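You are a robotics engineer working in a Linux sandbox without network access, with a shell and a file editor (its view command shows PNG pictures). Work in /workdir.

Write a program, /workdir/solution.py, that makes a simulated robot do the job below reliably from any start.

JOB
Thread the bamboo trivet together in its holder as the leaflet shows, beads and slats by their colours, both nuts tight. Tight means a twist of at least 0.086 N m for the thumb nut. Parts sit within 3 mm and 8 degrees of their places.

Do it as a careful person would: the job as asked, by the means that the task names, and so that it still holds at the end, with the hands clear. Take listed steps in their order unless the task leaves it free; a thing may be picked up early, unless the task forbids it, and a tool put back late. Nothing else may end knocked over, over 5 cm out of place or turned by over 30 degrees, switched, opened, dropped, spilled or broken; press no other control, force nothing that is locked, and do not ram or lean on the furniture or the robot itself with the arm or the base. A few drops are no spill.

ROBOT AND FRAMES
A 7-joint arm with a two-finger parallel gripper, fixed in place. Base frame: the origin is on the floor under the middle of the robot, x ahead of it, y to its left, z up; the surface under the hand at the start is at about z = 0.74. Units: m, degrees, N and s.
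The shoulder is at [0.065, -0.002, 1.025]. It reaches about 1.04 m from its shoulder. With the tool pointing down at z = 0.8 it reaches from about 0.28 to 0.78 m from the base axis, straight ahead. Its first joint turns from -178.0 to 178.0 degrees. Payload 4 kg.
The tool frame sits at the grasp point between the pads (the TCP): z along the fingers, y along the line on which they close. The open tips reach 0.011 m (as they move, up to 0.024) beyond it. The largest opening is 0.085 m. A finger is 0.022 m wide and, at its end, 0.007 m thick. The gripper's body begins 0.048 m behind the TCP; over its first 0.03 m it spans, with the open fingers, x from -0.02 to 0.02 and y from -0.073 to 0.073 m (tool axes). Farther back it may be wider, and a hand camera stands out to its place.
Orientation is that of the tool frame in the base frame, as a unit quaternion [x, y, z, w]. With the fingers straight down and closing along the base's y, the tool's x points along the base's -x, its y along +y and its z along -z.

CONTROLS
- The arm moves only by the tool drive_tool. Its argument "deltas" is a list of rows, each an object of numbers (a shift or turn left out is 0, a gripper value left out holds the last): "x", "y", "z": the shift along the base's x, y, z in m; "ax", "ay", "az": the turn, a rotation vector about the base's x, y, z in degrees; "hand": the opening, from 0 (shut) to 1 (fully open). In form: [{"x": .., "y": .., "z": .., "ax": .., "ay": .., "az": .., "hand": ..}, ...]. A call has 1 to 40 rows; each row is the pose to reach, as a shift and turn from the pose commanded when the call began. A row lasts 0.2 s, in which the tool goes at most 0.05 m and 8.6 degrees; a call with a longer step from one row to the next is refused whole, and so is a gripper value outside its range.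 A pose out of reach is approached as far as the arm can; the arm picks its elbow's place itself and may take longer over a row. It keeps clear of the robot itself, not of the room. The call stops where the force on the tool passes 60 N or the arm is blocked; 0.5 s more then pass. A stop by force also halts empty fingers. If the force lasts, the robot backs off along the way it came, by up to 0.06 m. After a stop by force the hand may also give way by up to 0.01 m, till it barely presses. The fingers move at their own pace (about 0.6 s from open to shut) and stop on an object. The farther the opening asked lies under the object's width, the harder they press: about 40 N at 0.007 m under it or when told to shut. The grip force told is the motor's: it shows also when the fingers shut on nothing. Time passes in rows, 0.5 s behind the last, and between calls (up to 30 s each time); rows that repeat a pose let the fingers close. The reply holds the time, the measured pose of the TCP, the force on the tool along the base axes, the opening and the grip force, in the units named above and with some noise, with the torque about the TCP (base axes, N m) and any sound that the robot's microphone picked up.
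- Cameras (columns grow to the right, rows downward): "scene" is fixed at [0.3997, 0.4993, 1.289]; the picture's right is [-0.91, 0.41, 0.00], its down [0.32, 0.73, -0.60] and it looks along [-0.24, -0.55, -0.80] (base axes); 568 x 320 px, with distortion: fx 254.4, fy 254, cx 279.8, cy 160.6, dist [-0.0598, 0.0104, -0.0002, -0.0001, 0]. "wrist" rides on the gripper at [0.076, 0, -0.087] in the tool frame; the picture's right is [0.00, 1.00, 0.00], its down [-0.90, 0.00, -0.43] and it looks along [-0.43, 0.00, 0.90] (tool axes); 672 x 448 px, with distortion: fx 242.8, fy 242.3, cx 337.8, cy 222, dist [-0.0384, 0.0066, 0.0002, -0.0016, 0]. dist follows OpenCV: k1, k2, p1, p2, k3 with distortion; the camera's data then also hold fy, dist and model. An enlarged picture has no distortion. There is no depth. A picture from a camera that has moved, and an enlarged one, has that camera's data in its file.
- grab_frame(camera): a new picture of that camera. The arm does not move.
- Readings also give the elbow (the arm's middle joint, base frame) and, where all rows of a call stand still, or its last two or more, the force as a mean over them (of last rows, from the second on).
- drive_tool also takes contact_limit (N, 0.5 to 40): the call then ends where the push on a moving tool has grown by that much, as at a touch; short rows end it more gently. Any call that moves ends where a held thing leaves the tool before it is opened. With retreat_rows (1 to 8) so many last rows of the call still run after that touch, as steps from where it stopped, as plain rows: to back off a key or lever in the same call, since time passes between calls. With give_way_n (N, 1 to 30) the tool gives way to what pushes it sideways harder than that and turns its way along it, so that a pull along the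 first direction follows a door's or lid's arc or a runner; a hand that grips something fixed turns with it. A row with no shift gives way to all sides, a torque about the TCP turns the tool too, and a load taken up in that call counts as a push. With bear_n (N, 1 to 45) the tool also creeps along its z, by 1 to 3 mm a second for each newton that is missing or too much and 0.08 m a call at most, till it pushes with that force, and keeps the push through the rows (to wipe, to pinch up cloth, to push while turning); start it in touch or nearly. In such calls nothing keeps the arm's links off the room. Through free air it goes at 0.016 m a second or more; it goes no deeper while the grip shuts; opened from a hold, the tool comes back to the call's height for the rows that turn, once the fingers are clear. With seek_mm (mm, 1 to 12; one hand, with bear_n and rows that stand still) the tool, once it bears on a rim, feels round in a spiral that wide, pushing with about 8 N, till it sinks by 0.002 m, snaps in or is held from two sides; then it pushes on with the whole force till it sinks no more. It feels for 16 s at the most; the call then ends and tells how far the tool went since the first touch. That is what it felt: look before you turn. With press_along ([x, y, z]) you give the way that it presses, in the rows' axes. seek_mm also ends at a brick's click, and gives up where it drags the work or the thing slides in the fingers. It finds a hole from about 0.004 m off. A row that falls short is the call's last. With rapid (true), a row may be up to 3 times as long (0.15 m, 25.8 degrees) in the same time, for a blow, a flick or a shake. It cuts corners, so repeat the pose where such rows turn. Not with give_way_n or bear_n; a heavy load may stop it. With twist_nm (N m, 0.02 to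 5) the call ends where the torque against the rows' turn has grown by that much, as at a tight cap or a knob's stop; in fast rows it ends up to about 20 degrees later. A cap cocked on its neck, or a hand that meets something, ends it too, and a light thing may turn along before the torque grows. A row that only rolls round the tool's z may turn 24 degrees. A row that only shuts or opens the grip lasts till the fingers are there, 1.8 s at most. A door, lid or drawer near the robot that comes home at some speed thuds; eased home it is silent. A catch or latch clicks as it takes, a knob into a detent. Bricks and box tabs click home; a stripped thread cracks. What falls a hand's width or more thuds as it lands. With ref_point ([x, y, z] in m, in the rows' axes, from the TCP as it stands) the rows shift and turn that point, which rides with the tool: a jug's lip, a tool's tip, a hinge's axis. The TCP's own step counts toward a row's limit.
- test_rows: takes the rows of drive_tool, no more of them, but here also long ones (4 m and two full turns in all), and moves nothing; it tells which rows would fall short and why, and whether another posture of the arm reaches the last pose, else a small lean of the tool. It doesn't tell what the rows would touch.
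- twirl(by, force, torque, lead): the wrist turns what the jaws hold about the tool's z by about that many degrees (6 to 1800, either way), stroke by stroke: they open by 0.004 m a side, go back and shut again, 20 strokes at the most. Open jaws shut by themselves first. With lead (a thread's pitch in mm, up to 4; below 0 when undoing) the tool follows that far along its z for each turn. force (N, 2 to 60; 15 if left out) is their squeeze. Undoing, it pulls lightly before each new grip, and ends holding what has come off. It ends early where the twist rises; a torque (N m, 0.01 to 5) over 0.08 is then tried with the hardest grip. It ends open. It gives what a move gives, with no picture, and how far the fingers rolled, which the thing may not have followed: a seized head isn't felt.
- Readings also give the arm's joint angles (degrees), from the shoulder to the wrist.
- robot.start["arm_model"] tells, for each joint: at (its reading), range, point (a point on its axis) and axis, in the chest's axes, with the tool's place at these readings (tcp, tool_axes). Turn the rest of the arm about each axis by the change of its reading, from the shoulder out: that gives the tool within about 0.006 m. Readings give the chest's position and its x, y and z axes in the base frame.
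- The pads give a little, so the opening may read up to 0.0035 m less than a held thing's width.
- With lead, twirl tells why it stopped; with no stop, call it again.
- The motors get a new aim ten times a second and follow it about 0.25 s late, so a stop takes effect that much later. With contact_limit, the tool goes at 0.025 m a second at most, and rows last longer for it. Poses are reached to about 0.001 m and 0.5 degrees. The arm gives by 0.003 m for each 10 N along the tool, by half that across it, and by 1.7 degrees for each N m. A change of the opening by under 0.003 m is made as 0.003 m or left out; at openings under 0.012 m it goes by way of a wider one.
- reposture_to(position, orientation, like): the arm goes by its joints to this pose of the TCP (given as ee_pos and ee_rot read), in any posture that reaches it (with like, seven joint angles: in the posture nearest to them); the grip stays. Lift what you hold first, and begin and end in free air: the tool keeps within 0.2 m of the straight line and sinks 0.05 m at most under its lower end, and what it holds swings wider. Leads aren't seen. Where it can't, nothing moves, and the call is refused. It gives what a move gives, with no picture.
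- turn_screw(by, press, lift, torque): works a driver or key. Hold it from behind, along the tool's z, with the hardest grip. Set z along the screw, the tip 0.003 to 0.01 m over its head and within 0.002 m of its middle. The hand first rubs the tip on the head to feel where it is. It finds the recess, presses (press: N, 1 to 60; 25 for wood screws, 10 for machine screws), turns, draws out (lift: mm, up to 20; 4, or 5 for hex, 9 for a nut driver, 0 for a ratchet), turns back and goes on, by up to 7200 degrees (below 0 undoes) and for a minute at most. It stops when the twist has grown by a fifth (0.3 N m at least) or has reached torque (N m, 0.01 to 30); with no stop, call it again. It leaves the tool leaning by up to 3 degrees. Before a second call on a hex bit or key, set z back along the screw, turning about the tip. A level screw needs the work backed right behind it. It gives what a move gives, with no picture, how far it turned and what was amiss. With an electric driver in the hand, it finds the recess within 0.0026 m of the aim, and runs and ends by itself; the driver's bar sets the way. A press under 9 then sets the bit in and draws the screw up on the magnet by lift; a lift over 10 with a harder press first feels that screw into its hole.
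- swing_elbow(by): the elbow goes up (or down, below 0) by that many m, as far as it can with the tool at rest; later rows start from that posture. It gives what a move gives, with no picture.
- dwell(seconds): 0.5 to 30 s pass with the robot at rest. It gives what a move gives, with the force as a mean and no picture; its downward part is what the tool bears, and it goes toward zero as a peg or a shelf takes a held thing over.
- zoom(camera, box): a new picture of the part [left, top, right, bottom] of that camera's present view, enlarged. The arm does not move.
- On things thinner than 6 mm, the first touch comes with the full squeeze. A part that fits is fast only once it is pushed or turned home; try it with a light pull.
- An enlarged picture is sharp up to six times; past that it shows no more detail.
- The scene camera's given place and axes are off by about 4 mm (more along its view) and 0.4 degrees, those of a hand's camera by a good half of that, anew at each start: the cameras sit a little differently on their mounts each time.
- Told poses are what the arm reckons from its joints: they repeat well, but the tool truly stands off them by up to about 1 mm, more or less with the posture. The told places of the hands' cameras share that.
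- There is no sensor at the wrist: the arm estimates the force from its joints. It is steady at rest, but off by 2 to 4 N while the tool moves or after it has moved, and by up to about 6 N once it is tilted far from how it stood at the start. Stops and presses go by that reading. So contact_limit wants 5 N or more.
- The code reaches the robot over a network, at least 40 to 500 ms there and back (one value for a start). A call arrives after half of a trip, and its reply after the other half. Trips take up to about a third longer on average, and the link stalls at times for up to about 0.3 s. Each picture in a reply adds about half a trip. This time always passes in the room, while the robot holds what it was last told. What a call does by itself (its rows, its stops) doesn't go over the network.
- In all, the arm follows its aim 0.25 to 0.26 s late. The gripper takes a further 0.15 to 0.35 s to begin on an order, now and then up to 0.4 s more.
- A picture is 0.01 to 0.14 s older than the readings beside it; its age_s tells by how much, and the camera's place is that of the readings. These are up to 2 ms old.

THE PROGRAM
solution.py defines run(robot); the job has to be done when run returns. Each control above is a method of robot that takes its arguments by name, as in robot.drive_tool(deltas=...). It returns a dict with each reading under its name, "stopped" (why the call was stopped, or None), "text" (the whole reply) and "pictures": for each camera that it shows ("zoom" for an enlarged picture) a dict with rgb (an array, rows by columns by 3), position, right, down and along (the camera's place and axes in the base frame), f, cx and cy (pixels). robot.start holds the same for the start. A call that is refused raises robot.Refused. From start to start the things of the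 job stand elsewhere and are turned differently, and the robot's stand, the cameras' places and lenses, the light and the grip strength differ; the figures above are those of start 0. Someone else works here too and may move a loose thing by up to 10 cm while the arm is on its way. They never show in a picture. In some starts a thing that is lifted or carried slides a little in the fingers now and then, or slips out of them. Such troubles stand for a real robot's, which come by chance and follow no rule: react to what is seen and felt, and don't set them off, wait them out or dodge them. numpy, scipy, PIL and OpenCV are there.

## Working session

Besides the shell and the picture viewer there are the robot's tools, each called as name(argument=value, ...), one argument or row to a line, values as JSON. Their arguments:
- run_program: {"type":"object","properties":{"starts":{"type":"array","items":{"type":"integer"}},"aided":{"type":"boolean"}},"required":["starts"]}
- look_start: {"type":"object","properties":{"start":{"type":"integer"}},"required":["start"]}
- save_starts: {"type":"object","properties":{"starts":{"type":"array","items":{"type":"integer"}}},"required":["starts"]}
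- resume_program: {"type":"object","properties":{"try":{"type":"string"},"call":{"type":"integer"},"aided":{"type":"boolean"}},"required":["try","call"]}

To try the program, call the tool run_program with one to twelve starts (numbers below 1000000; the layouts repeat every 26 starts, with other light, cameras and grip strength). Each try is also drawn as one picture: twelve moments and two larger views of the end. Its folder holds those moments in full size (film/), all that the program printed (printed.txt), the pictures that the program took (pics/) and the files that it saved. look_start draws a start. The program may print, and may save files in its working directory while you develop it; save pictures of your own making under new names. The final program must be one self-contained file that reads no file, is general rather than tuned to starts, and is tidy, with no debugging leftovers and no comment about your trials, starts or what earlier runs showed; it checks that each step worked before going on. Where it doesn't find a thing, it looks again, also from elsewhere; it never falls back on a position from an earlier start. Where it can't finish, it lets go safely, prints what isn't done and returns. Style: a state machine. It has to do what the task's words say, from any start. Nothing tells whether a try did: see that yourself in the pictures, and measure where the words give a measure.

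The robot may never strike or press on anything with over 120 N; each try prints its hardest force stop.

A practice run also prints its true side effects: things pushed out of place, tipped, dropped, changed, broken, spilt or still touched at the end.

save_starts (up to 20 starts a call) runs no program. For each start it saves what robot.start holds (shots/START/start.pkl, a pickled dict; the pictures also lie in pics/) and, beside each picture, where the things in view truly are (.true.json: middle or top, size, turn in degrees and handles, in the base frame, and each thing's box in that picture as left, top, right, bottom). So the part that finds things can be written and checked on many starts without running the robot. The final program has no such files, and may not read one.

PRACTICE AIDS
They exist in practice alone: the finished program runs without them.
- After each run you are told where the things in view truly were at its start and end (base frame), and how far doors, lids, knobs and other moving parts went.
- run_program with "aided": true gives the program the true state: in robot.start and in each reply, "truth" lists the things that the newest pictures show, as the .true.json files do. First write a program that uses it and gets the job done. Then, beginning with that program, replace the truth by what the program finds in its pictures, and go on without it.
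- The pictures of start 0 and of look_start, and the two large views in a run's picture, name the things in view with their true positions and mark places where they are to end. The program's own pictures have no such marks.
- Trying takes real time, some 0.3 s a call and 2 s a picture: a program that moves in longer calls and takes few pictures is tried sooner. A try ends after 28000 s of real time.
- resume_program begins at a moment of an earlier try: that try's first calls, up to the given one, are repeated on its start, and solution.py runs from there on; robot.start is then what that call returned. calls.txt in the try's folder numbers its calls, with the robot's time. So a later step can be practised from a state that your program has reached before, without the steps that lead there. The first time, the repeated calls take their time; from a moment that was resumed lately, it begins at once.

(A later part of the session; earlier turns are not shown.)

View /workdir/dev/layouts.png

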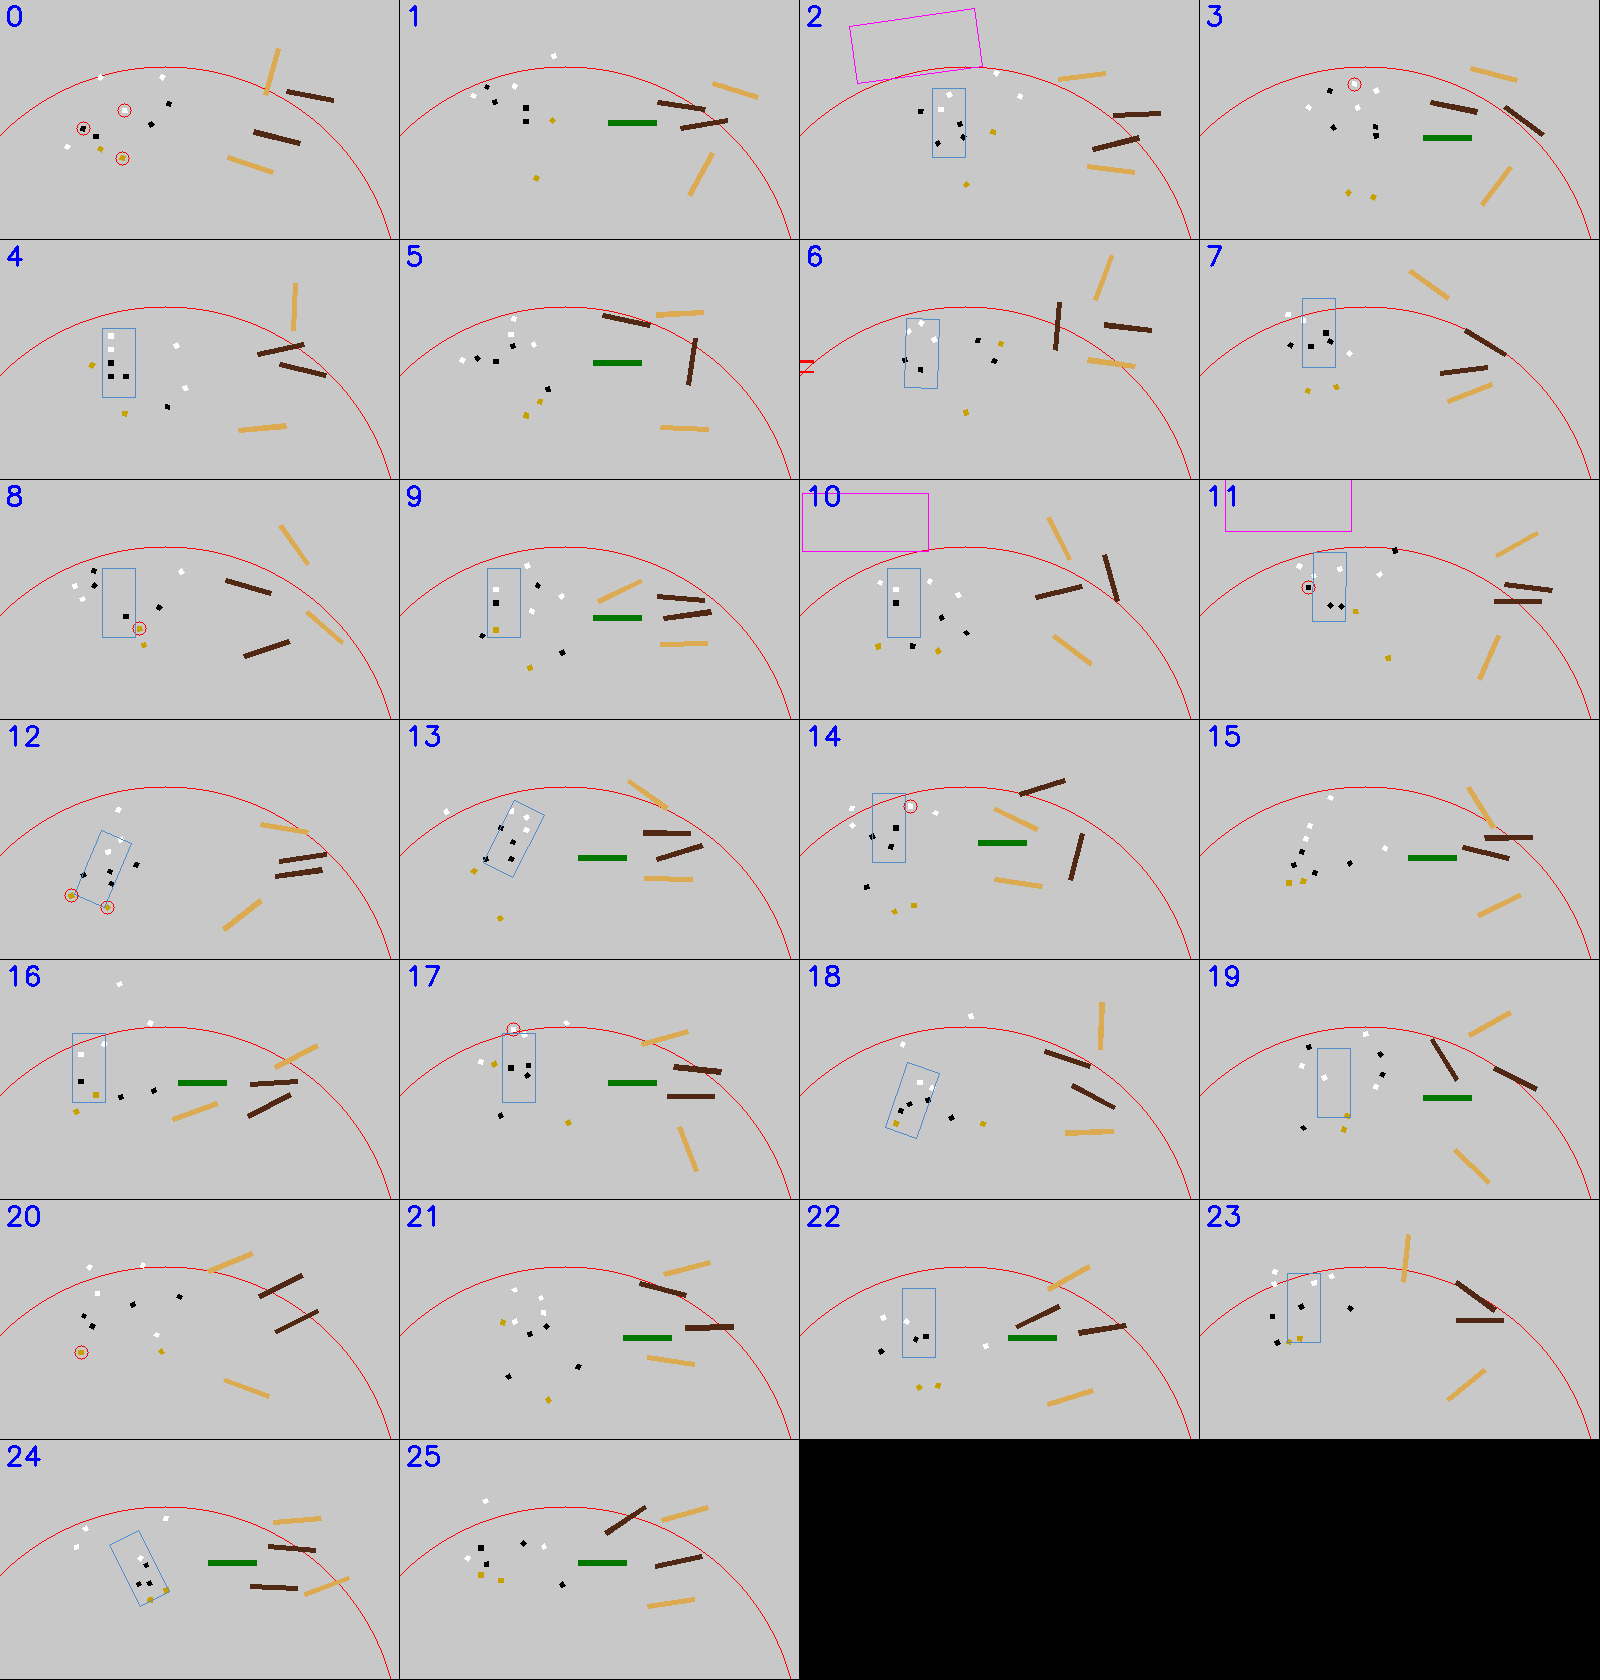

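run_program(
  starts=[1],
  aided=true,
)

```text
start 1: the program crashed; ended at 14 s after 2 calls; force stops 0; side effects: none; picture: runs/004_start1/film.png
truly, at the start (base frame, m): cream bead middle [0.68, 0.305, 0.747], turned -29.0 degrees; cream bead middle [0.813, 0.036, 0.747], turned -71.0 degrees; dark slat middle [0.586, -0.464, 0.75], turned -80.0 degrees; black bead middle [0.71, 0.26, 0.747], turned 62.0 degrees; black bead middle [0.64, 0.13, 0.755], turned 0.0 degrees; pale slat middle [0.418, -0.453, 0.75], turned 151.0 degrees; cream bead middle [0.712, 0.167, 0.755], turned 64.0 degrees; dark slat middle [0.647, -0.389, 0.75], turned -98.0 degrees; black bead middle [0.66, 0.234, 0.747], turned -78.0 degrees; black bead middle [0.595, 0.13, 0.755], turned 0.0 degrees; pale slat middle [0.697, -0.568, 0.75], turned -107.0 degrees; thumb nut middle [0.405, 0.095, 0.746], turned -123.0 degrees; thumb nut middle [0.598, 0.041, 0.746], turned 137.0 degrees; trivet frame middle [0.59, -0.225, 0.827], turned -90.0 degrees
truly, at the end (base frame, m): cream bead middle [0.68, 0.305, 0.747], turned -29.0 degrees; cream bead middle [0.813, 0.036, 0.747], turned -71.0 degrees; dark slat middle [0.586, -0.464, 0.75], turned -80.0 degrees; black bead middle [0.71, 0.26, 0.747], turned 62.0 degrees; black bead middle [0.64, 0.13, 0.755], turned 0.0 degrees; pale slat middle [0.418, -0.453, 0.75], turned 151.0 degrees; cream bead middle [0.712, 0.167, 0.755], turned 64.0 degrees; cream bead middle [0.672, 0.108, 0.755], turned 104.0 degrees; dark slat middle [0.647, -0.389, 0.75], turned -98.0 degrees; black bead middle [0.66, 0.234, 0.747], turned -78.0 degrees; black bead middle [0.595, 0.13, 0.755], turned 0.0 degrees; pale slat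 middle [0.697, -0.568, 0.75], turned -107.0 degrees; thumb nut middle [0.405, 0.095, 0.746], turned -123.0 degrees; thumb nut middle [0.598, 0.041, 0.746], turned 137.0 degrees; bead board middle [0.64, 0.155, 0.747], turned -90.0 degrees; leaflet middle [0.919, 0.315, 0.873], turned -89.0 degrees
014], 'yaw': -29.0, 'tilt': 0, 'foot_top_z': [0.74, 0.754]}, {'name': 'cream bead', 'centre': [0.813, 0.036, 0.747], 'size': [0.014, 0.014, 0.014], 'yaw': -71.0, 'tilt': 0, 'foot_top_z': [0.74, 0.754]}, {'name': 'dark slat', 'centre': [0.586, -0.464, 0.75], 'size': [0.158, 0.014, 0.02], 'yaw': -80.0, 'tilt': 0, 'foot_top_z': [0.74, 0.76]}, {'name': 'black bead', 'centre': [0.71, 0.26, 0.747], 'size': [0.014, 0.014, 0.014], 'yaw': 62.0, 'tilt': 0, 'foot_top_z': [0.74, 0.754]}, {'name': 'black bead', 'centre': [0.64, 0.13, 0.755], 'size': [0.014, 0.014, 0.014], 'yaw': 0.0, 'tilt': 0, 'foot_top_z': [0.748, 0.762]}, {'name': 'pale slat', 'centre': [0.418, -0.453, 0.75], 'size': [0.158, 0.014, 0.02], 'yaw': 151.0, 'tilt': 0, 'foot_top_z': [0.74, 0.76]}, {'name': 'cream bead', 'centre': [0.712, 0.167, 0.755], 'size': [0.014, 0.014, 0.014], 'yaw': 64.0, 'tilt': 0, 'foot_top_z': [0.748, 0.762]}, {'name': 'cream bead', 'centre': [0.672, 0.108, 0.755], 'size': [0.014, 0.014, 0.014], 'yaw': 104.0, 'tilt': 0, 'foot_top_z': [0.748, 0.762]}, {'name': 'dark slat', 'centre': [0.647, -0.389, 0.75], 'size': [0.158, 0.014, 0.02], 'yaw': -98.0, 'tilt': 0, 'foot_top_z': [0.74, 0.76]}, {'name': 'black bead', 'centre': [0.66, 0.234, 0.747], 'size': [0.014, 0.014, 0.014], 'yaw': -78.0, 'tilt': 0, 'foot_top_z': [0.74, 0.754]}, {'name': 'black bead', 'centre': [0.595, 0.13, 0.755], 'size': [0.014, 0.014, 0.014], 'yaw': 0.0, 'tilt': 0, 'foot_top_z': [0.748, 0.762]}, {'name': 'pale slat', 'centre': [0.697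, -0.568, 0.75], 'size': [0.158, 0.014, 0.02], 'yaw': -107.0, 'tilt': 0, 'foot_top_z': [0.74, 0.76]}, {'name': 'thumb nut', 'centre': [0.405, 0.095, 0.746], 'size': [0.015, 0.015, 0.013], 'yaw': -123.0, 'tilt': 0, 'foot_top_z': [0.74, 0.753]}, {'name': 'thumb nut', 'centre': [0.598, 0.041, 0.746], 'size': [0.015, 0.015, 0.013], 'yaw': 137.0, 'tilt': 0, 'foot_top_z': [0.74, 0.753]}, {'name': 'bead board', 'centre': [0.64, 0.155, 0.747], 'size': [0.11, 0.23, 0.014], 'yaw': -90.0, 'tilt': 0, 'foot_top_z': [0.74, 0.754]}, {'name': 'leaflet', 'centre': [0.919, 0.315, 0.873], 'size': [0.42, 0.193, 0.265], 'yaw': -89.0, 'tilt': 0, 'foot_top_z': [0.74, 1.005]}]
Traceback (most recent call last):
  File "solution.py", line 13, in run
    b=t['box']
      ~^^^^^^^
KeyError: 'box'
```

```bash
cd /workdir; ls -R runs/004_start1; cat runs/004_start1/calls.txt; grep -v "^\[{" runs/004_start1/printed.txt | head -50
```

```text
runs/004_start1:
calls.txt
film
film.png
pics
printed.txt
solution.py

runs/004_start1/film:
00_0s.png
01_0s.png
02_0s.png
03_14s.png
04_14s.png
05_14s.png
06_14s.png
07_14s.png
08_14s.png
09_14s.png
10_14s.png
11_14s.png

runs/004_start1/pics:
000_scene.json
000_scene.png
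000_wrist.json
000_wrist.png
003_wrist.json
003_wrist.png
1 14.1 s reposture_to
2 14.2 s grab_frame
clock: 14.1
ee_pos: [0.5799, 0.2202, 1.0201]
ee_rot: [0.001, 0.953, 0.001, 0.302]
wrist_force: [0.1, 1.0, 0.7]
torque: [-0.1, 0.05, 0.09]
grip_width: 0.0851
grip_force: 0.1
joint angles: [5.6, 22.4, -37.0, 99.7, 52.7, 43.9, 109.0]
elbow: [0.2169, 0.0088, 1.415]
chest position: [-0.0001, 0.0001, 1.0246]
chest axes: [[1.0, 0.0, 0.0], [0.0, 1.0, 0.0], [0.0, 0.0, 1.0]]
taken
Traceback (most recent call last):
  File "solution.py", line 13, in run
    b=t['box']
      ~^^^^^^^
KeyError: 'box'
```

View /workdir/runs/004_start1/pics/003_wrist.png

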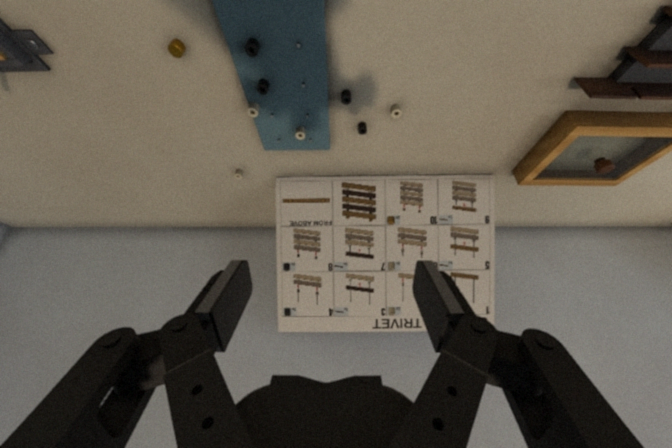

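View /workdir/runs/004_start1/film.png

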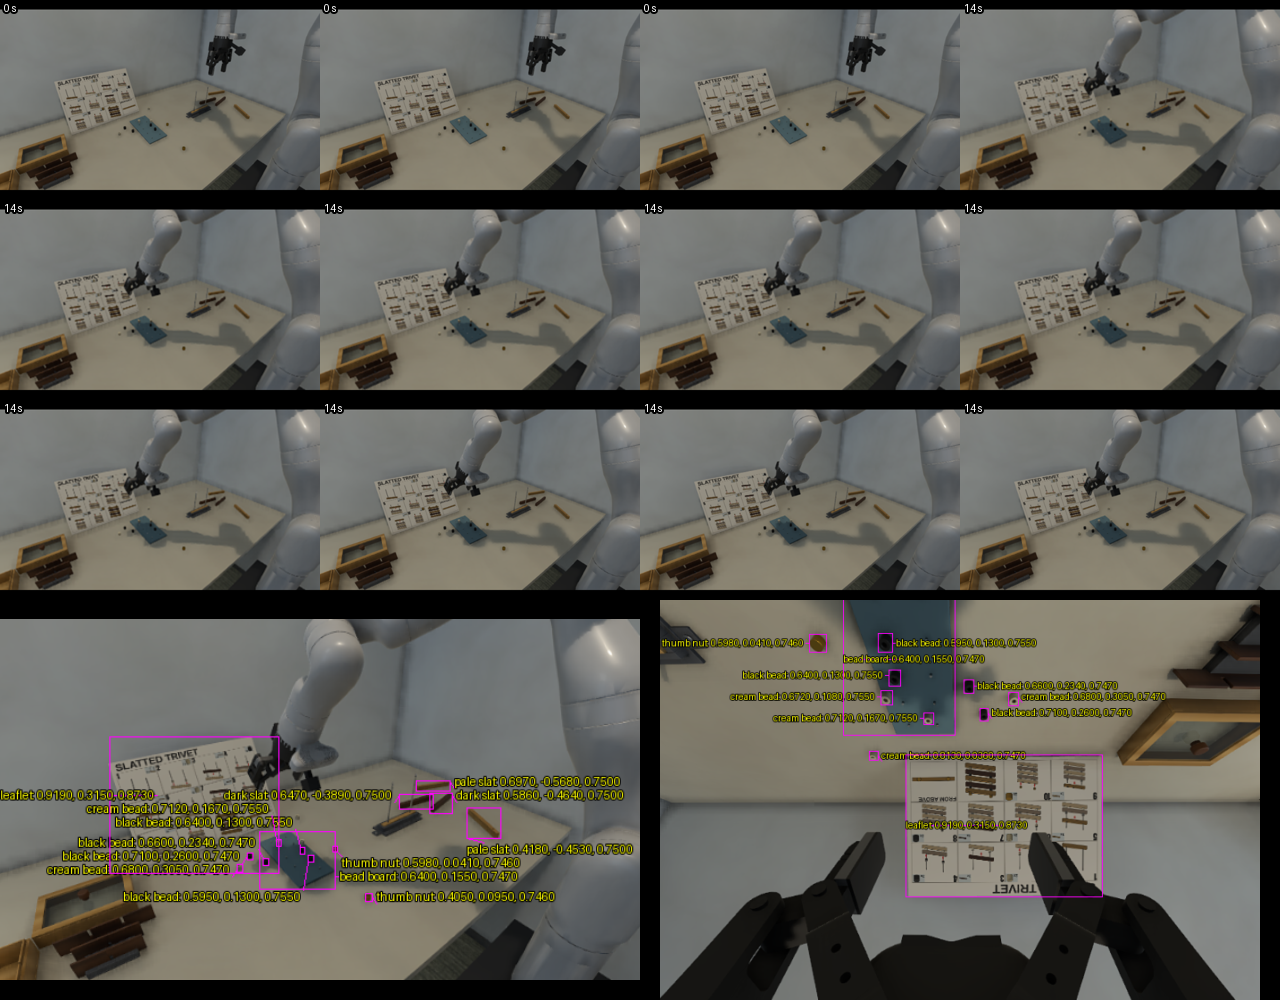

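```bash
cd /workdir; cat > solution.py <<'E'
import numpy as np, time
from PIL import Image
from scipy.spatial.transform import Rotation as Rot
def proj(p,X):
    d=np.array(X)-p['position']; z=d@p['along']
    x,y=d@p['right']/z,d@p['down']/z
    k=p['dist'];r2=x*x+y*y;s=1+k[0]*r2+k[1]*r2*r2
    return p['f']*x*s+p['cx'],p['fy']*y*s+p['cy']
def run(robot):
    st={'r':robot.start}
    def go(pos,R,hand=None):
        r=st['r'];p0=np.array(r['ee_pos']);R0=Rot.from_quat(r['ee_rot'])
        d=np.array(pos)-p0;v=(R*R0.inv()).as_rotvec(degrees=True)
        n=int(max(np.linalg.norm(d)/0.04,np.linalg.norm(v)/7))+1
        rows=[dict(zip(('x','y','z','ax','ay','az'),map(float,np.r_[d,v]*min(i,n)/n))) for i in range(1,n+3)]
        if hand is not None:
            for q in rows:q['hand']=hand
        t=time.time()
        st['r']=robot.drive_tool(deltas=rows)
        print(st['r']['text'],list(st['r']['pictures']),time.time()-t)
    def zoom(X,h,name,flip=True):
        p=robot.grab_frame(camera='wrist')['pictures']['wrist']
        u,v=proj(p,X)
        t=time.time()
        r=robot.zoom(camera='wrist',box=[int(u-h*1.5),int(v-h),int(u+h*1.5),int(v+h)])
        z=r['pictures']['zoom']
        print(name,r['text'], {k:(v if k!='rgb' else v.shape) for k,v in z.items()},time.time()-t)
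        Image.fromarray(z['rgb'][::-1,::-1] if flip else z['rgb']).save(name+'.png')
    D=Rot.from_quat([0,1,0,0])
    go([0.68,0.31,1.08],Rot.from_euler('y',-50,degrees=True)*D)
    zoom([0.89,0.315,0.873],105,'leaf')
    go([0.60,0.13,0.88],D)
    zoom([0.61,0.10,0.755],60,'beads')
    zoom([0.598,0.041,0.746],25,'nut')
    go([0.60,0.13,1.0],D)
    go([0.53,-0.225,0.98],Rot.from_euler('y',-20,degrees=True)*D)
    zoom([0.59,-0.225,0.83],100,'frame')
    zoom([0.59,-0.17,0.9],30,'rod')
    go([0.45,-0.45,0.98],D)
    go([0.45,-0.45,0.88],D,0.16)
    zoom([0.418,-0.453,0.75],90,'slat')
E
```

```text
(no output)
```

run_program(
  starts=[1],
  aided=true,
)

```text
start 1: the program ran to its end; ended at 16 s after 18 calls; force stops 0; side effects: none; picture: runs/005_start1/film.png
truly, at the start (base frame, m): cream bead middle [0.68, 0.305, 0.747], turned -29.0 degrees; cream bead middle [0.813, 0.036, 0.747], turned -71.0 degrees; dark slat middle [0.586, -0.464, 0.75], turned -80.0 degrees; black bead middle [0.71, 0.26, 0.747], turned 62.0 degrees; black bead middle [0.64, 0.13, 0.755], turned 0.0 degrees; pale slat middle [0.418, -0.453, 0.75], turned 151.0 degrees; cream bead middle [0.712, 0.167, 0.755], turned 64.0 degrees; dark slat middle [0.647, -0.389, 0.75], turned -98.0 degrees; black bead middle [0.66, 0.234, 0.747], turned -78.0 degrees; black bead middle [0.595, 0.13, 0.755], turned 0.0 degrees; pale slat middle [0.697, -0.568, 0.75], turned -107.0 degrees; thumb nut middle [0.405, 0.095, 0.746], turned -123.0 degrees; thumb nut middle [0.598, 0.041, 0.746], turned 137.0 degrees; trivet frame middle [0.59, -0.225, 0.827], turned -90.0 degrees
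truly, at the end (base frame, m): cream bead middle [0.68, 0.305, 0.747], turned -29.0 degrees; cream bead middle [0.813, 0.036, 0.747], turned -71.0 degrees; dark slat middle [0.586, -0.464, 0.75], turned -80.0 degrees; black bead middle [0.71, 0.26, 0.747], turned 62.0 degrees; black bead middle [0.64, 0.13, 0.755], turned 0.0 degrees; pale slat middle [0.418, -0.453, 0.75], turned 151.0 degrees; cream bead middle [0.712, 0.167, 0.755], turned 64.0 degrees; dark slat middle [0.647, -0.389, 0.75], turned -98.0 degrees; black bead middle [0.66, 0.234, 0.747], turned -78.0 degrees; black bead middle [0.595, 0.13, 0.755], turned 0.0 degrees; pale slat middle [0.697, -0.568, 0.75], turned -107.0 degrees; thumb nut middle [0.405, 0.095, 0.746], turned -123.0 degrees; thumb nut middle [0.598, 0.041, 0.746], turned 137.0 degrees; trivet frame middle [0.59, -0.225, 0.827], turned -90.0 degrees
0], [0.0, 1.0, 0.0], [0.0, 0.0, 1.0]] [] 1.158904790878296
clock: 11.8
ee_pos: [0.5299, -0.2256, 0.9801]
ee_rot: [0.001, 0.985, -0.003, 0.174]
wrist_force: [1.2, -0.2, 0.6]
mean force: [0.85, -0.66, 0.38]
torque: [0.05, 0.05, -0.01]
grip_width: 0.0851
grip_force: 0.1
joint angles: [12.2, 32.5, 68.0, 98.8, -51.8, 62.8, -108.4]
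elbow: [0.2879, 0.0399, 1.377]
joints allow a turn about the tool's z of: [80.0, -360.0]
chest position: [-0.0001, 0.0001, 1.0246]
chest axes: [[1.0, 0.0, 0.0], [0.0, 1.0, 0.0], [0.0, 0.0, 1.0]] [] 1.6089198589324951
frame 2.18 times; it has an f, cx and cy of its own {'position': array([ 0.4291, -0.2236,  1.0375]), 'right': array([ 0.0023,  1.    , -0.0065]), 'down': array([0.7012, 0.003 , 0.713 ]), 'along': array([ 0.713 , -0.0062, -0.7012]), 'f': 529.8, 'cx': 336.4, 'cy': 298.7, 'age_s': 0.018, 'rgb': (448, 672, 3)} 0.42960572242736816
rod 7.37 times; it has an f, cx and cy of its own {'position': array([ 0.4292, -0.2236,  1.0376]), 'right': array([ 0.0023,  1.    , -0.0065]), 'down': array([0.7012, 0.003 , 0.7129]), 'along': array([ 0.7129, -0.0062, -0.7012]), 'f': 1788.9, 'cx': -126.7, 'cy': 97.3, 'age_s': 0.046, 'rgb': (448, 672, 3)} 0.417844295501709
clock: 14.7
ee_pos: [0.4499, -0.4498, 0.9792]
ee_rot: [-0.002, 1.0, 0.003, 0.0]
wrist_force: [-0.6, -0.7, 0.4]
mean force: [-1.04, -1.56, 0.47]
torque: [0.13, -0.27, 0.24]
grip_width: 0.0851
grip_force: 0.0
joint angles: [-25.6, 51.4, 62.2, 57.1, -43.8, 92.2, -106.3]
elbow: [0.356, -0.1519, 1.2831]
joints allow a turn about the tool's z of: [70.0, -310.0]
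chest position: [-0.0001, 0.0001, 1.0246]
chest axes: [[1.0, 0.0, 0.0], [0.0, 1.0, 0.0], [0.0, 0.0, 1.0]] [] 1.2956435680389404
clock: 16.2
ee_pos: [0.4508, -0.4499, 0.8806]
ee_rot: [-0.001, 1.0, -0.003, -0.002]
wrist_force: [1.9, -1.8, -1.8]
mean force: [2.12, -1.91, -2.22]
torque: [0.33, -0.13, 0.14]
grip_width: 0.0131
grip_force: 0.0
joint angles: [-23.0, 56.9, 60.7, 67.9, -47.6, 79.6, -101.8]
elbow: [0.3839, -0.1471, 1.2501]
joints allow a turn about the tool's z of: [80.0, -330.0]
chest position: [-0.0001, 0.0001, 1.0246]
chest axes: [[1.0, 0.0, 0.0], [0.0, 1.0, 0.0], [0.0, 0.0, 1.0]] [] 0.892918586730957
slat 2.42 times; it has an f, cx and cy of its own {'position': array([ 0.3755, -0.4481,  0.9695]), 'right': array([-0.0015,  1.    , -0.0053]), 'down': array([0.9045, 0.0036, 0.4265]), 'along': array([ 0.4265, -0.0041, -0.9045]), 'f': 588.5, 'cx': 346.7, 'cy': 379.1, 'age_s': 0.017, 'rgb': (448, 672, 3)} 0.4760406017303467
```

```bash
cd /workdir/runs/005_start1; ls; python3 -c "
from PIL import Image
import numpy as np
a=Image.open('leaf.png');a.resize((1344,896),Image.LANCZOS).save('/workdir/dev/a.png')
I=[np.array(Image.open(n+'.png')) for n in ('beads','nut','frame','rod','slat')]
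import glob
I.append(np.array(Image.open(sorted(glob.glob('pics/*wrist.png'))[-1]))[...,:3])
Image.fromarray(np.vstack([np.hstack(I[i:i+2]) for i in (0,2,4)])).save('/workdir/dev/b.png')
"; cat calls.txt
```

```text
beads.png
calls.txt
film
film.png
frame.png
leaf.png
nut.png
pics
printed.txt
rod.png
slat.png
solution.py
1 3.6 s drive_tool
2 3.7 s grab_frame
3 3.8 s zoom
4 6.5 s drive_tool
5 6.5 s grab_frame
6 6.6 s zoom
7 6.9 s grab_frame
8 6.9 s zoom
9 8.9 s drive_tool
10 11.8 s drive_tool
11 11.9 s grab_frame
12 12.0 s zoom
13 12.2 s grab_frame
14 12.3 s zoom
15 14.7 s drive_tool
16 16.2 s drive_tool
17 16.2 s grab_frame
18 16.3 s zoom
```

View /workdir/dev/a.png

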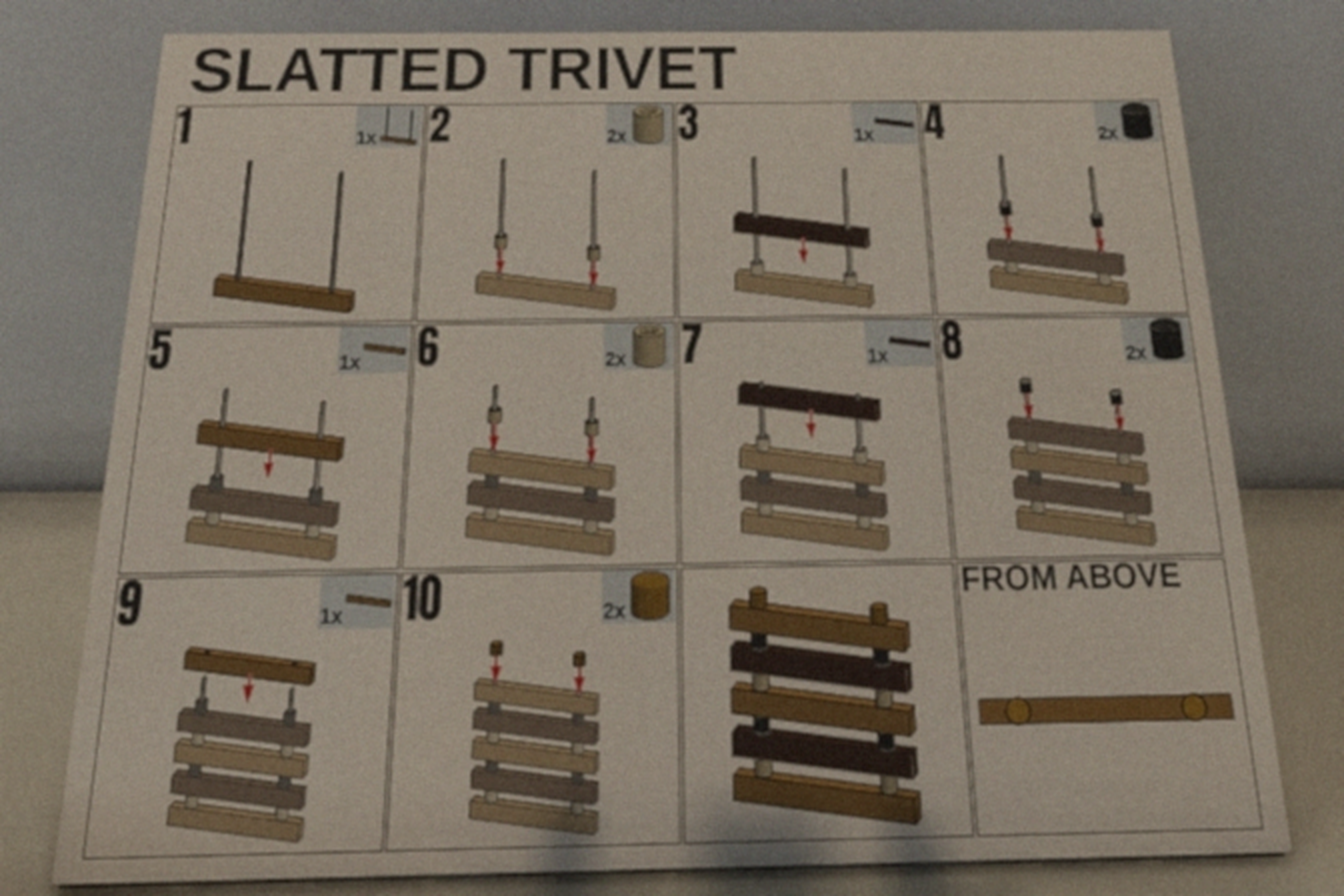

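View /workdir/dev/b.png

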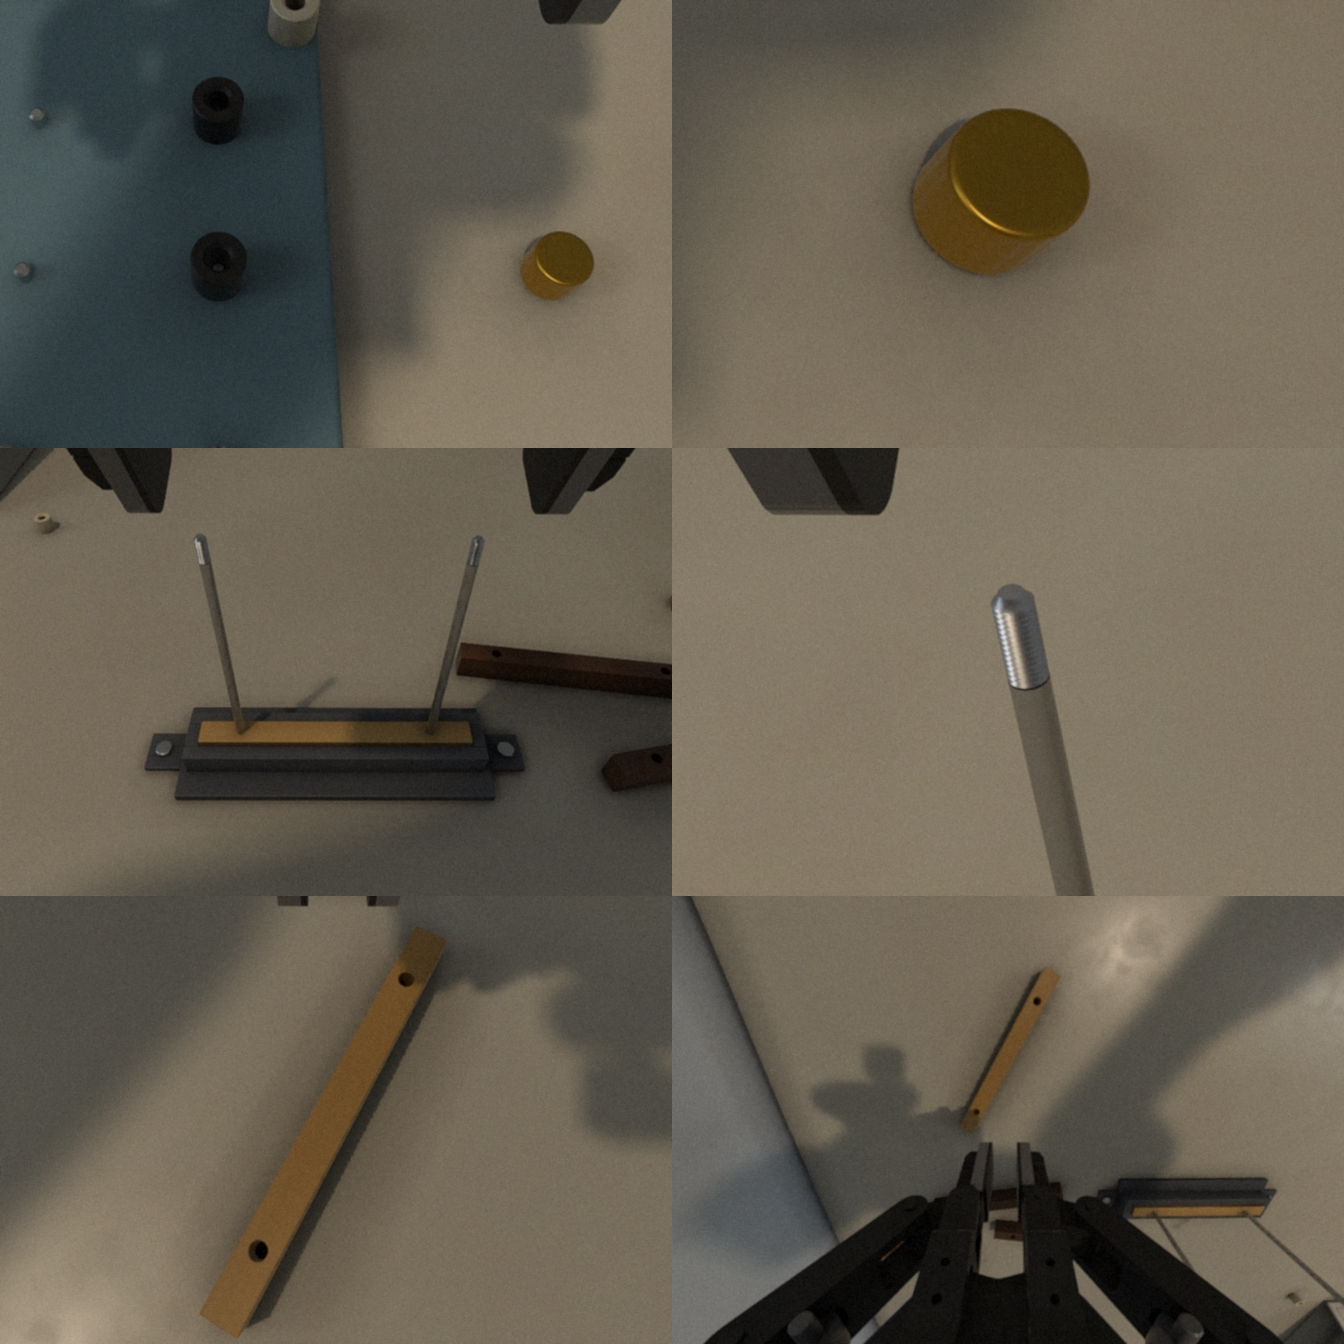

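```bash
cd /workdir; cat > dev/xlib.py <<'E'
import numpy as np, time, pickle
from PIL import Image
from scipy.spatial.transform import Rotation as Rot
def ori(yaw,tilt,roll=0):
    # yaw: heading of the camera side; tilt>0: camera on the upper side
    return Rot.from_euler('ZYX',[yaw,-tilt,180+roll],degrees=True)
class X:
    def __init__(s,robot):
        s.robot=robot;s.r=robot.start;s.log=open('log.txt','w');s.pics={};s.truth=robot.start.get('truth')
    def p(s,*a):
        print(*a,file=s.log,flush=True)
    @property
    def pos(s): return np.array(s.r['ee_pos'])
    @property
    def R(s): return Rot.from_quat(s.r['ee_rot'])
    def note(s,tag,pos=None,R=None):
        r=s.r
        e='' if pos is None else f"err {np.round((s.pos-pos)*1000,1)} {np.round((s.R*R.inv()).as_rotvec(degrees=True),2)}"
        known=('clock','ee_pos','ee_rot','wrist_force','mean force','torque','grip_width','grip_force','joint angles','elbow','joints allow','chest')
        extra=[l for l in r['text'].split('\n') if not l.startswith(known)]
        s.p(tag,r['clock'],r['ee_pos'],e,'F',r.get('mean force',r['wrist_force']),'w',r['grip_width'],r['grip_force'],'q',[int(a) for a in r['joint angles']],r['stopped'] or '',extra or '')
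    def go(s,pos,R=None,hand=None,step=0.04,hold=2,tag='go',**kw):
        R=s.R if R is None else R
        d=np.array(pos)-s.pos;v=(R*s.R.inv()).as_rotvec(degrees=True)
        n=int(max(np.linalg.norm(d)/step,np.linalg.norm(v)/7.5))+1
        rows=[dict(zip(('x','y','z','ax','ay','az'),map(float,np.r_[d,v]*min(i,n)/n))) for i in range(1,n+1+hold)]
        if hand is not None:
            for q in rows:q['hand']=hand
        s.r=s.robot.drive_tool(deltas=rows,**kw)
        s.note(tag,np.array(pos),R)
    def fine(s,pos,R,n=2):
        for i in range(n): s.go(pos,R,tag=' fine')
    def hand(s,h):
        s.r=s.robot.drive_tool(deltas=[{'hand':h}]*3);s.note(f'hand {h}')
    def repo(s,pos,R,like=None):
        kw={} if like is None else {'like':like}
        s.r=s.robot.reposture_to(position=list(map(float,pos)),orientation=list(R.as_quat()),**kw);s.note('repo',np.array(pos),R)
    def grab(s,name,cam='wrist'):
        r=s.robot.grab_frame(camera=cam);p=r['pictures'][cam];s.truth=r.get('truth');s.keep(name,p);return p
    def keep(s,name,p):
        s.pics[name]=dict(p,state={k:v for k,v in s.r.items() if k not in('pictures','truth')},truth=s.truth)
        Image.fromarray(p['rgb']).save(name+'.png')
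    def zoom(s,X,name,mag=6,cam='wrist'):
        p=dict(s.robot.start['pictures'].get(cam) or s.grab('tmp',cam))
        if cam=='wrist':
            M=s.R.as_matrix();p.update(position=s.pos+M@[.076,0,-.087],right=M@[0,1,0],down=M@[-.903,0,-.43],along=M@[-.43,0,.903])
        d=np.array(X)-p['position']; z=d@p['along']
        x,y=d@p['right']/z,d@p['down']/z
        k=p['dist'];r2=x*x+y*y;q=1+k[0]*r2+k[1]*r2*r2
        u,v=p['f']*x*q+p['cx'],p['fy']*y*q+p['cy']
        H,W=p['rgb'].shape[:2];w,h=W/mag/2,H/mag/2
        u=np.clip(u,w,W-w);v=np.clip(v,h,H-h)
        r=s.robot.zoom(camera=cam,box=[int(round(a)) for a in(u-w,v-h,u+w,v+h)]);s.truth=r.get('truth')
        s.keep(name,r['pictures']['zoom']);return r['pictures']['zoom']
    def near(s,X,name=''):
        return min([t for t in s.truth if name in t['name']],key=lambda t:np.linalg.norm(np.array(t['centre'])-X))
    def tool(s,p): return s.pos+s.R.apply(p)
    def done(s): pickle.dump(s.pics,open('data.pkl','wb'))
def run(robot):
    x=X(robot)
    try: main(x)
    finally: x.done()
E
cat > dev/e1.py <<'E'
def main(x):
    x.repo([0.45,0.1,1.1],ori(0,25),like=[-10,0,0,90,0,60,0])
    x.grab('open')
    x.go([0.35,0.2,1.0],ori(45,0));x.zoom(x.tool([0.02,0,-0.08]),'side',2.2,'scene')
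    x.hand(0.2)
    x.go([0.35,0.2,1.15],ori(45,0));x.zoom(x.tool([0.02,0,-0.08]),'side2',2.0,'scene')
    x.go([0.35,0.2,1.1],ori(135,0));x.zoom(x.tool([0.0,0,-0.08]),'front',2.0,'scene')
    G=np.array([-0.004,0,0.0195])
    R=ori(0,37)
    B=np.array([0.66,0.234,0.747])
    T=lambda P:np.array(P)-R.apply(G)
    x.go(T(B+[0,0,0.12]),R,hand=0.4)
    x.go(T(B+[0,0,0.03]),R);x.fine(T(B+[0,0,0.03]),R,3)
    x.zoom(B,'hover',4)
    x.go(T(B),R,step=0.005,contact_limit=8);x.fine(T(B),R,1)
    x.zoom(B,'down',4)
    x.hand(0);x.zoom(B,'grip',6);x.p(x.near(B))
    x.go(T(B+[0,0,0.2]),R);x.zoom(x.tool(G),'held',6);x.p(x.near(x.tool(G)),x.tool(G))
    P=np.array([0.59,-0.17,0.925])
    x.go(T(P+[0,0,.01]),R);x.go(T(P+[-0.02,0,0]),R);x.zoom(P,'beside',6)
    x.go(T(P),R);x.fine(T(P),R,3);x.zoom(x.tool(G),'over',6);x.p(x.near(x.tool(G)),x.tool(G))
    x.zoom(P,'over_s',6,'scene')
    x.go(T(P-[0,0,0.03]),R,step=0.003,contact_limit=6);x.zoom(x.tool(G),'in',6);x.p(x.near(x.tool(G)),x.near(P,'frame'))
    if not x.r['stopped']:
        x.go(T(P-[0,0,0.11]),R,step=0.005,contact_limit=8);x.grab('in2');x.p(x.near(x.tool(G)),x.near(P,'frame'))
        x.zoom(P,'in_s',4,'scene')
        x.go(T(P-[0,0,0.148]),R,step=0.003,contact_limit=6);x.grab('in3');x.p(x.near(x.tool(G)),x.near(P,'frame'))
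        x.zoom(P,'in_s2',4,'scene')
        x.hand(0.35);x.go(T(P+[0,0,.02]),R);x.zoom(P,'after',3);x.p(x.near(P,'bead'),x.near(P,'frame'))
E
cat dev/xlib.py dev/e1.py > solution.py
cat > dev/m.py <<'E'
import sys,glob,numpy as np,cv2,os
# montage: m.py run cols width names...
run=sys.argv[1]
d=sorted(glob.glob('/workdir/runs/*'))[-1] if run=='last' else glob.glob(f'/workdir/runs/{run}*')[0]
cols=int(sys.argv[2]);w=int(sys.argv[3]);h=w*2//3
T=[]
for n in sys.argv[4:]:
  for f in sorted(glob.glob(f'{d}/{n}.png')+glob.glob(f'{d}/{n}.jpg')):
    a=cv2.imread(f);s=min(w/a.shape[1],h/a.shape[0]);a=cv2.resize(a,None,fx=s,fy=s,interpolation=cv2.INTER_AREA)[:h,:w]
    g=float(os.environ.get('G',1));a=(255*(a/255.)**g).astype(np.uint8)
    b=np.zeros((h,w,3),np.uint8);b[:a.shape[0],:a.shape[1]]=a;cv2.putText(b,os.path.basename(f)[:-4],(3,14),0,0.5,(0,255,255),1);T.append(b)
while len(T)%cols:T.append(T[0]*0)
cv2.imwrite('/workdir/dev/a.png',np.vstack([np.hstack(T[i:i+cols]) for i in range(0,len(T),cols)]))
E
```

```text
(no output)
```

run_program(
  starts=[1],
  aided=true,
)

```text
start 1: the program ran to its end; ended at 61 s after 42 calls; force stops 0; side effects: none; picture: runs/006_start1/film.png
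truly, at the start (base frame, m): cream bead middle [0.68, 0.305, 0.747], turned -29.0 degrees; cream bead middle [0.813, 0.036, 0.747], turned -71.0 degrees; dark slat middle [0.586, -0.464, 0.75], turned -80.0 degrees; black bead middle [0.71, 0.26, 0.747], turned 62.0 degrees; black bead middle [0.64, 0.13, 0.755], turned 0.0 degrees; pale slat middle [0.418, -0.453, 0.75], turned 151.0 degrees; cream bead middle [0.712, 0.167, 0.755], turned 64.0 degrees; dark slat middle [0.647, -0.389, 0.75], turned -98.0 degrees; black bead middle [0.66, 0.234, 0.747], turned -78.0 degrees; black bead middle [0.595, 0.13, 0.755], turned 0.0 degrees; pale slat middle [0.697, -0.568, 0.75], turned -107.0 degrees; thumb nut middle [0.405, 0.095, 0.746], turned -123.0 degrees; thumb nut middle [0.598, 0.041, 0.746], turned 137.0 degrees; trivet frame middle [0.59, -0.225, 0.827], turned -90.0 degrees
truly, at the end (base frame, m): cream bead middle [0.68, 0.305, 0.747], turned -29.0 degrees; cream bead middle [0.813, 0.036, 0.747], turned -71.0 degrees; dark slat middle [0.586, -0.464, 0.75], turned -80.0 degrees; black bead middle [0.71, 0.26, 0.747], turned 62.0 degrees; black bead middle [0.64, 0.13, 0.755], turned 0.0 degrees; pale slat middle [0.418, -0.453, 0.75], turned 151.0 degrees; cream bead middle [0.712, 0.167, 0.755], turned 64.0 degrees; cream bead middle [0.672, 0.108, 0.755], turned 103.0 degrees; dark slat middle [0.647, -0.389, 0.75], turned -98.0 degrees; black bead middle [0.59, -0.17, 0.773], turned -67.0 degrees; black bead middle [0.595, 0.13, 0.755], turned 0.0 degrees; pale slat middle [0.697, -0.568, 0.75], turned -107.0 degrees; thumb nut middle [0.405, 0.095, 0.746], turned -123.0 degrees; thumb nut middle [0.598, 0.041, 0.746], turned 137.0 degrees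; trivet frame middle [0.59, -0.225, 0.827], turned -90.0 degrees; bead board middle [0.64, 0.155, 0.747], turned -90.0 degrees
```

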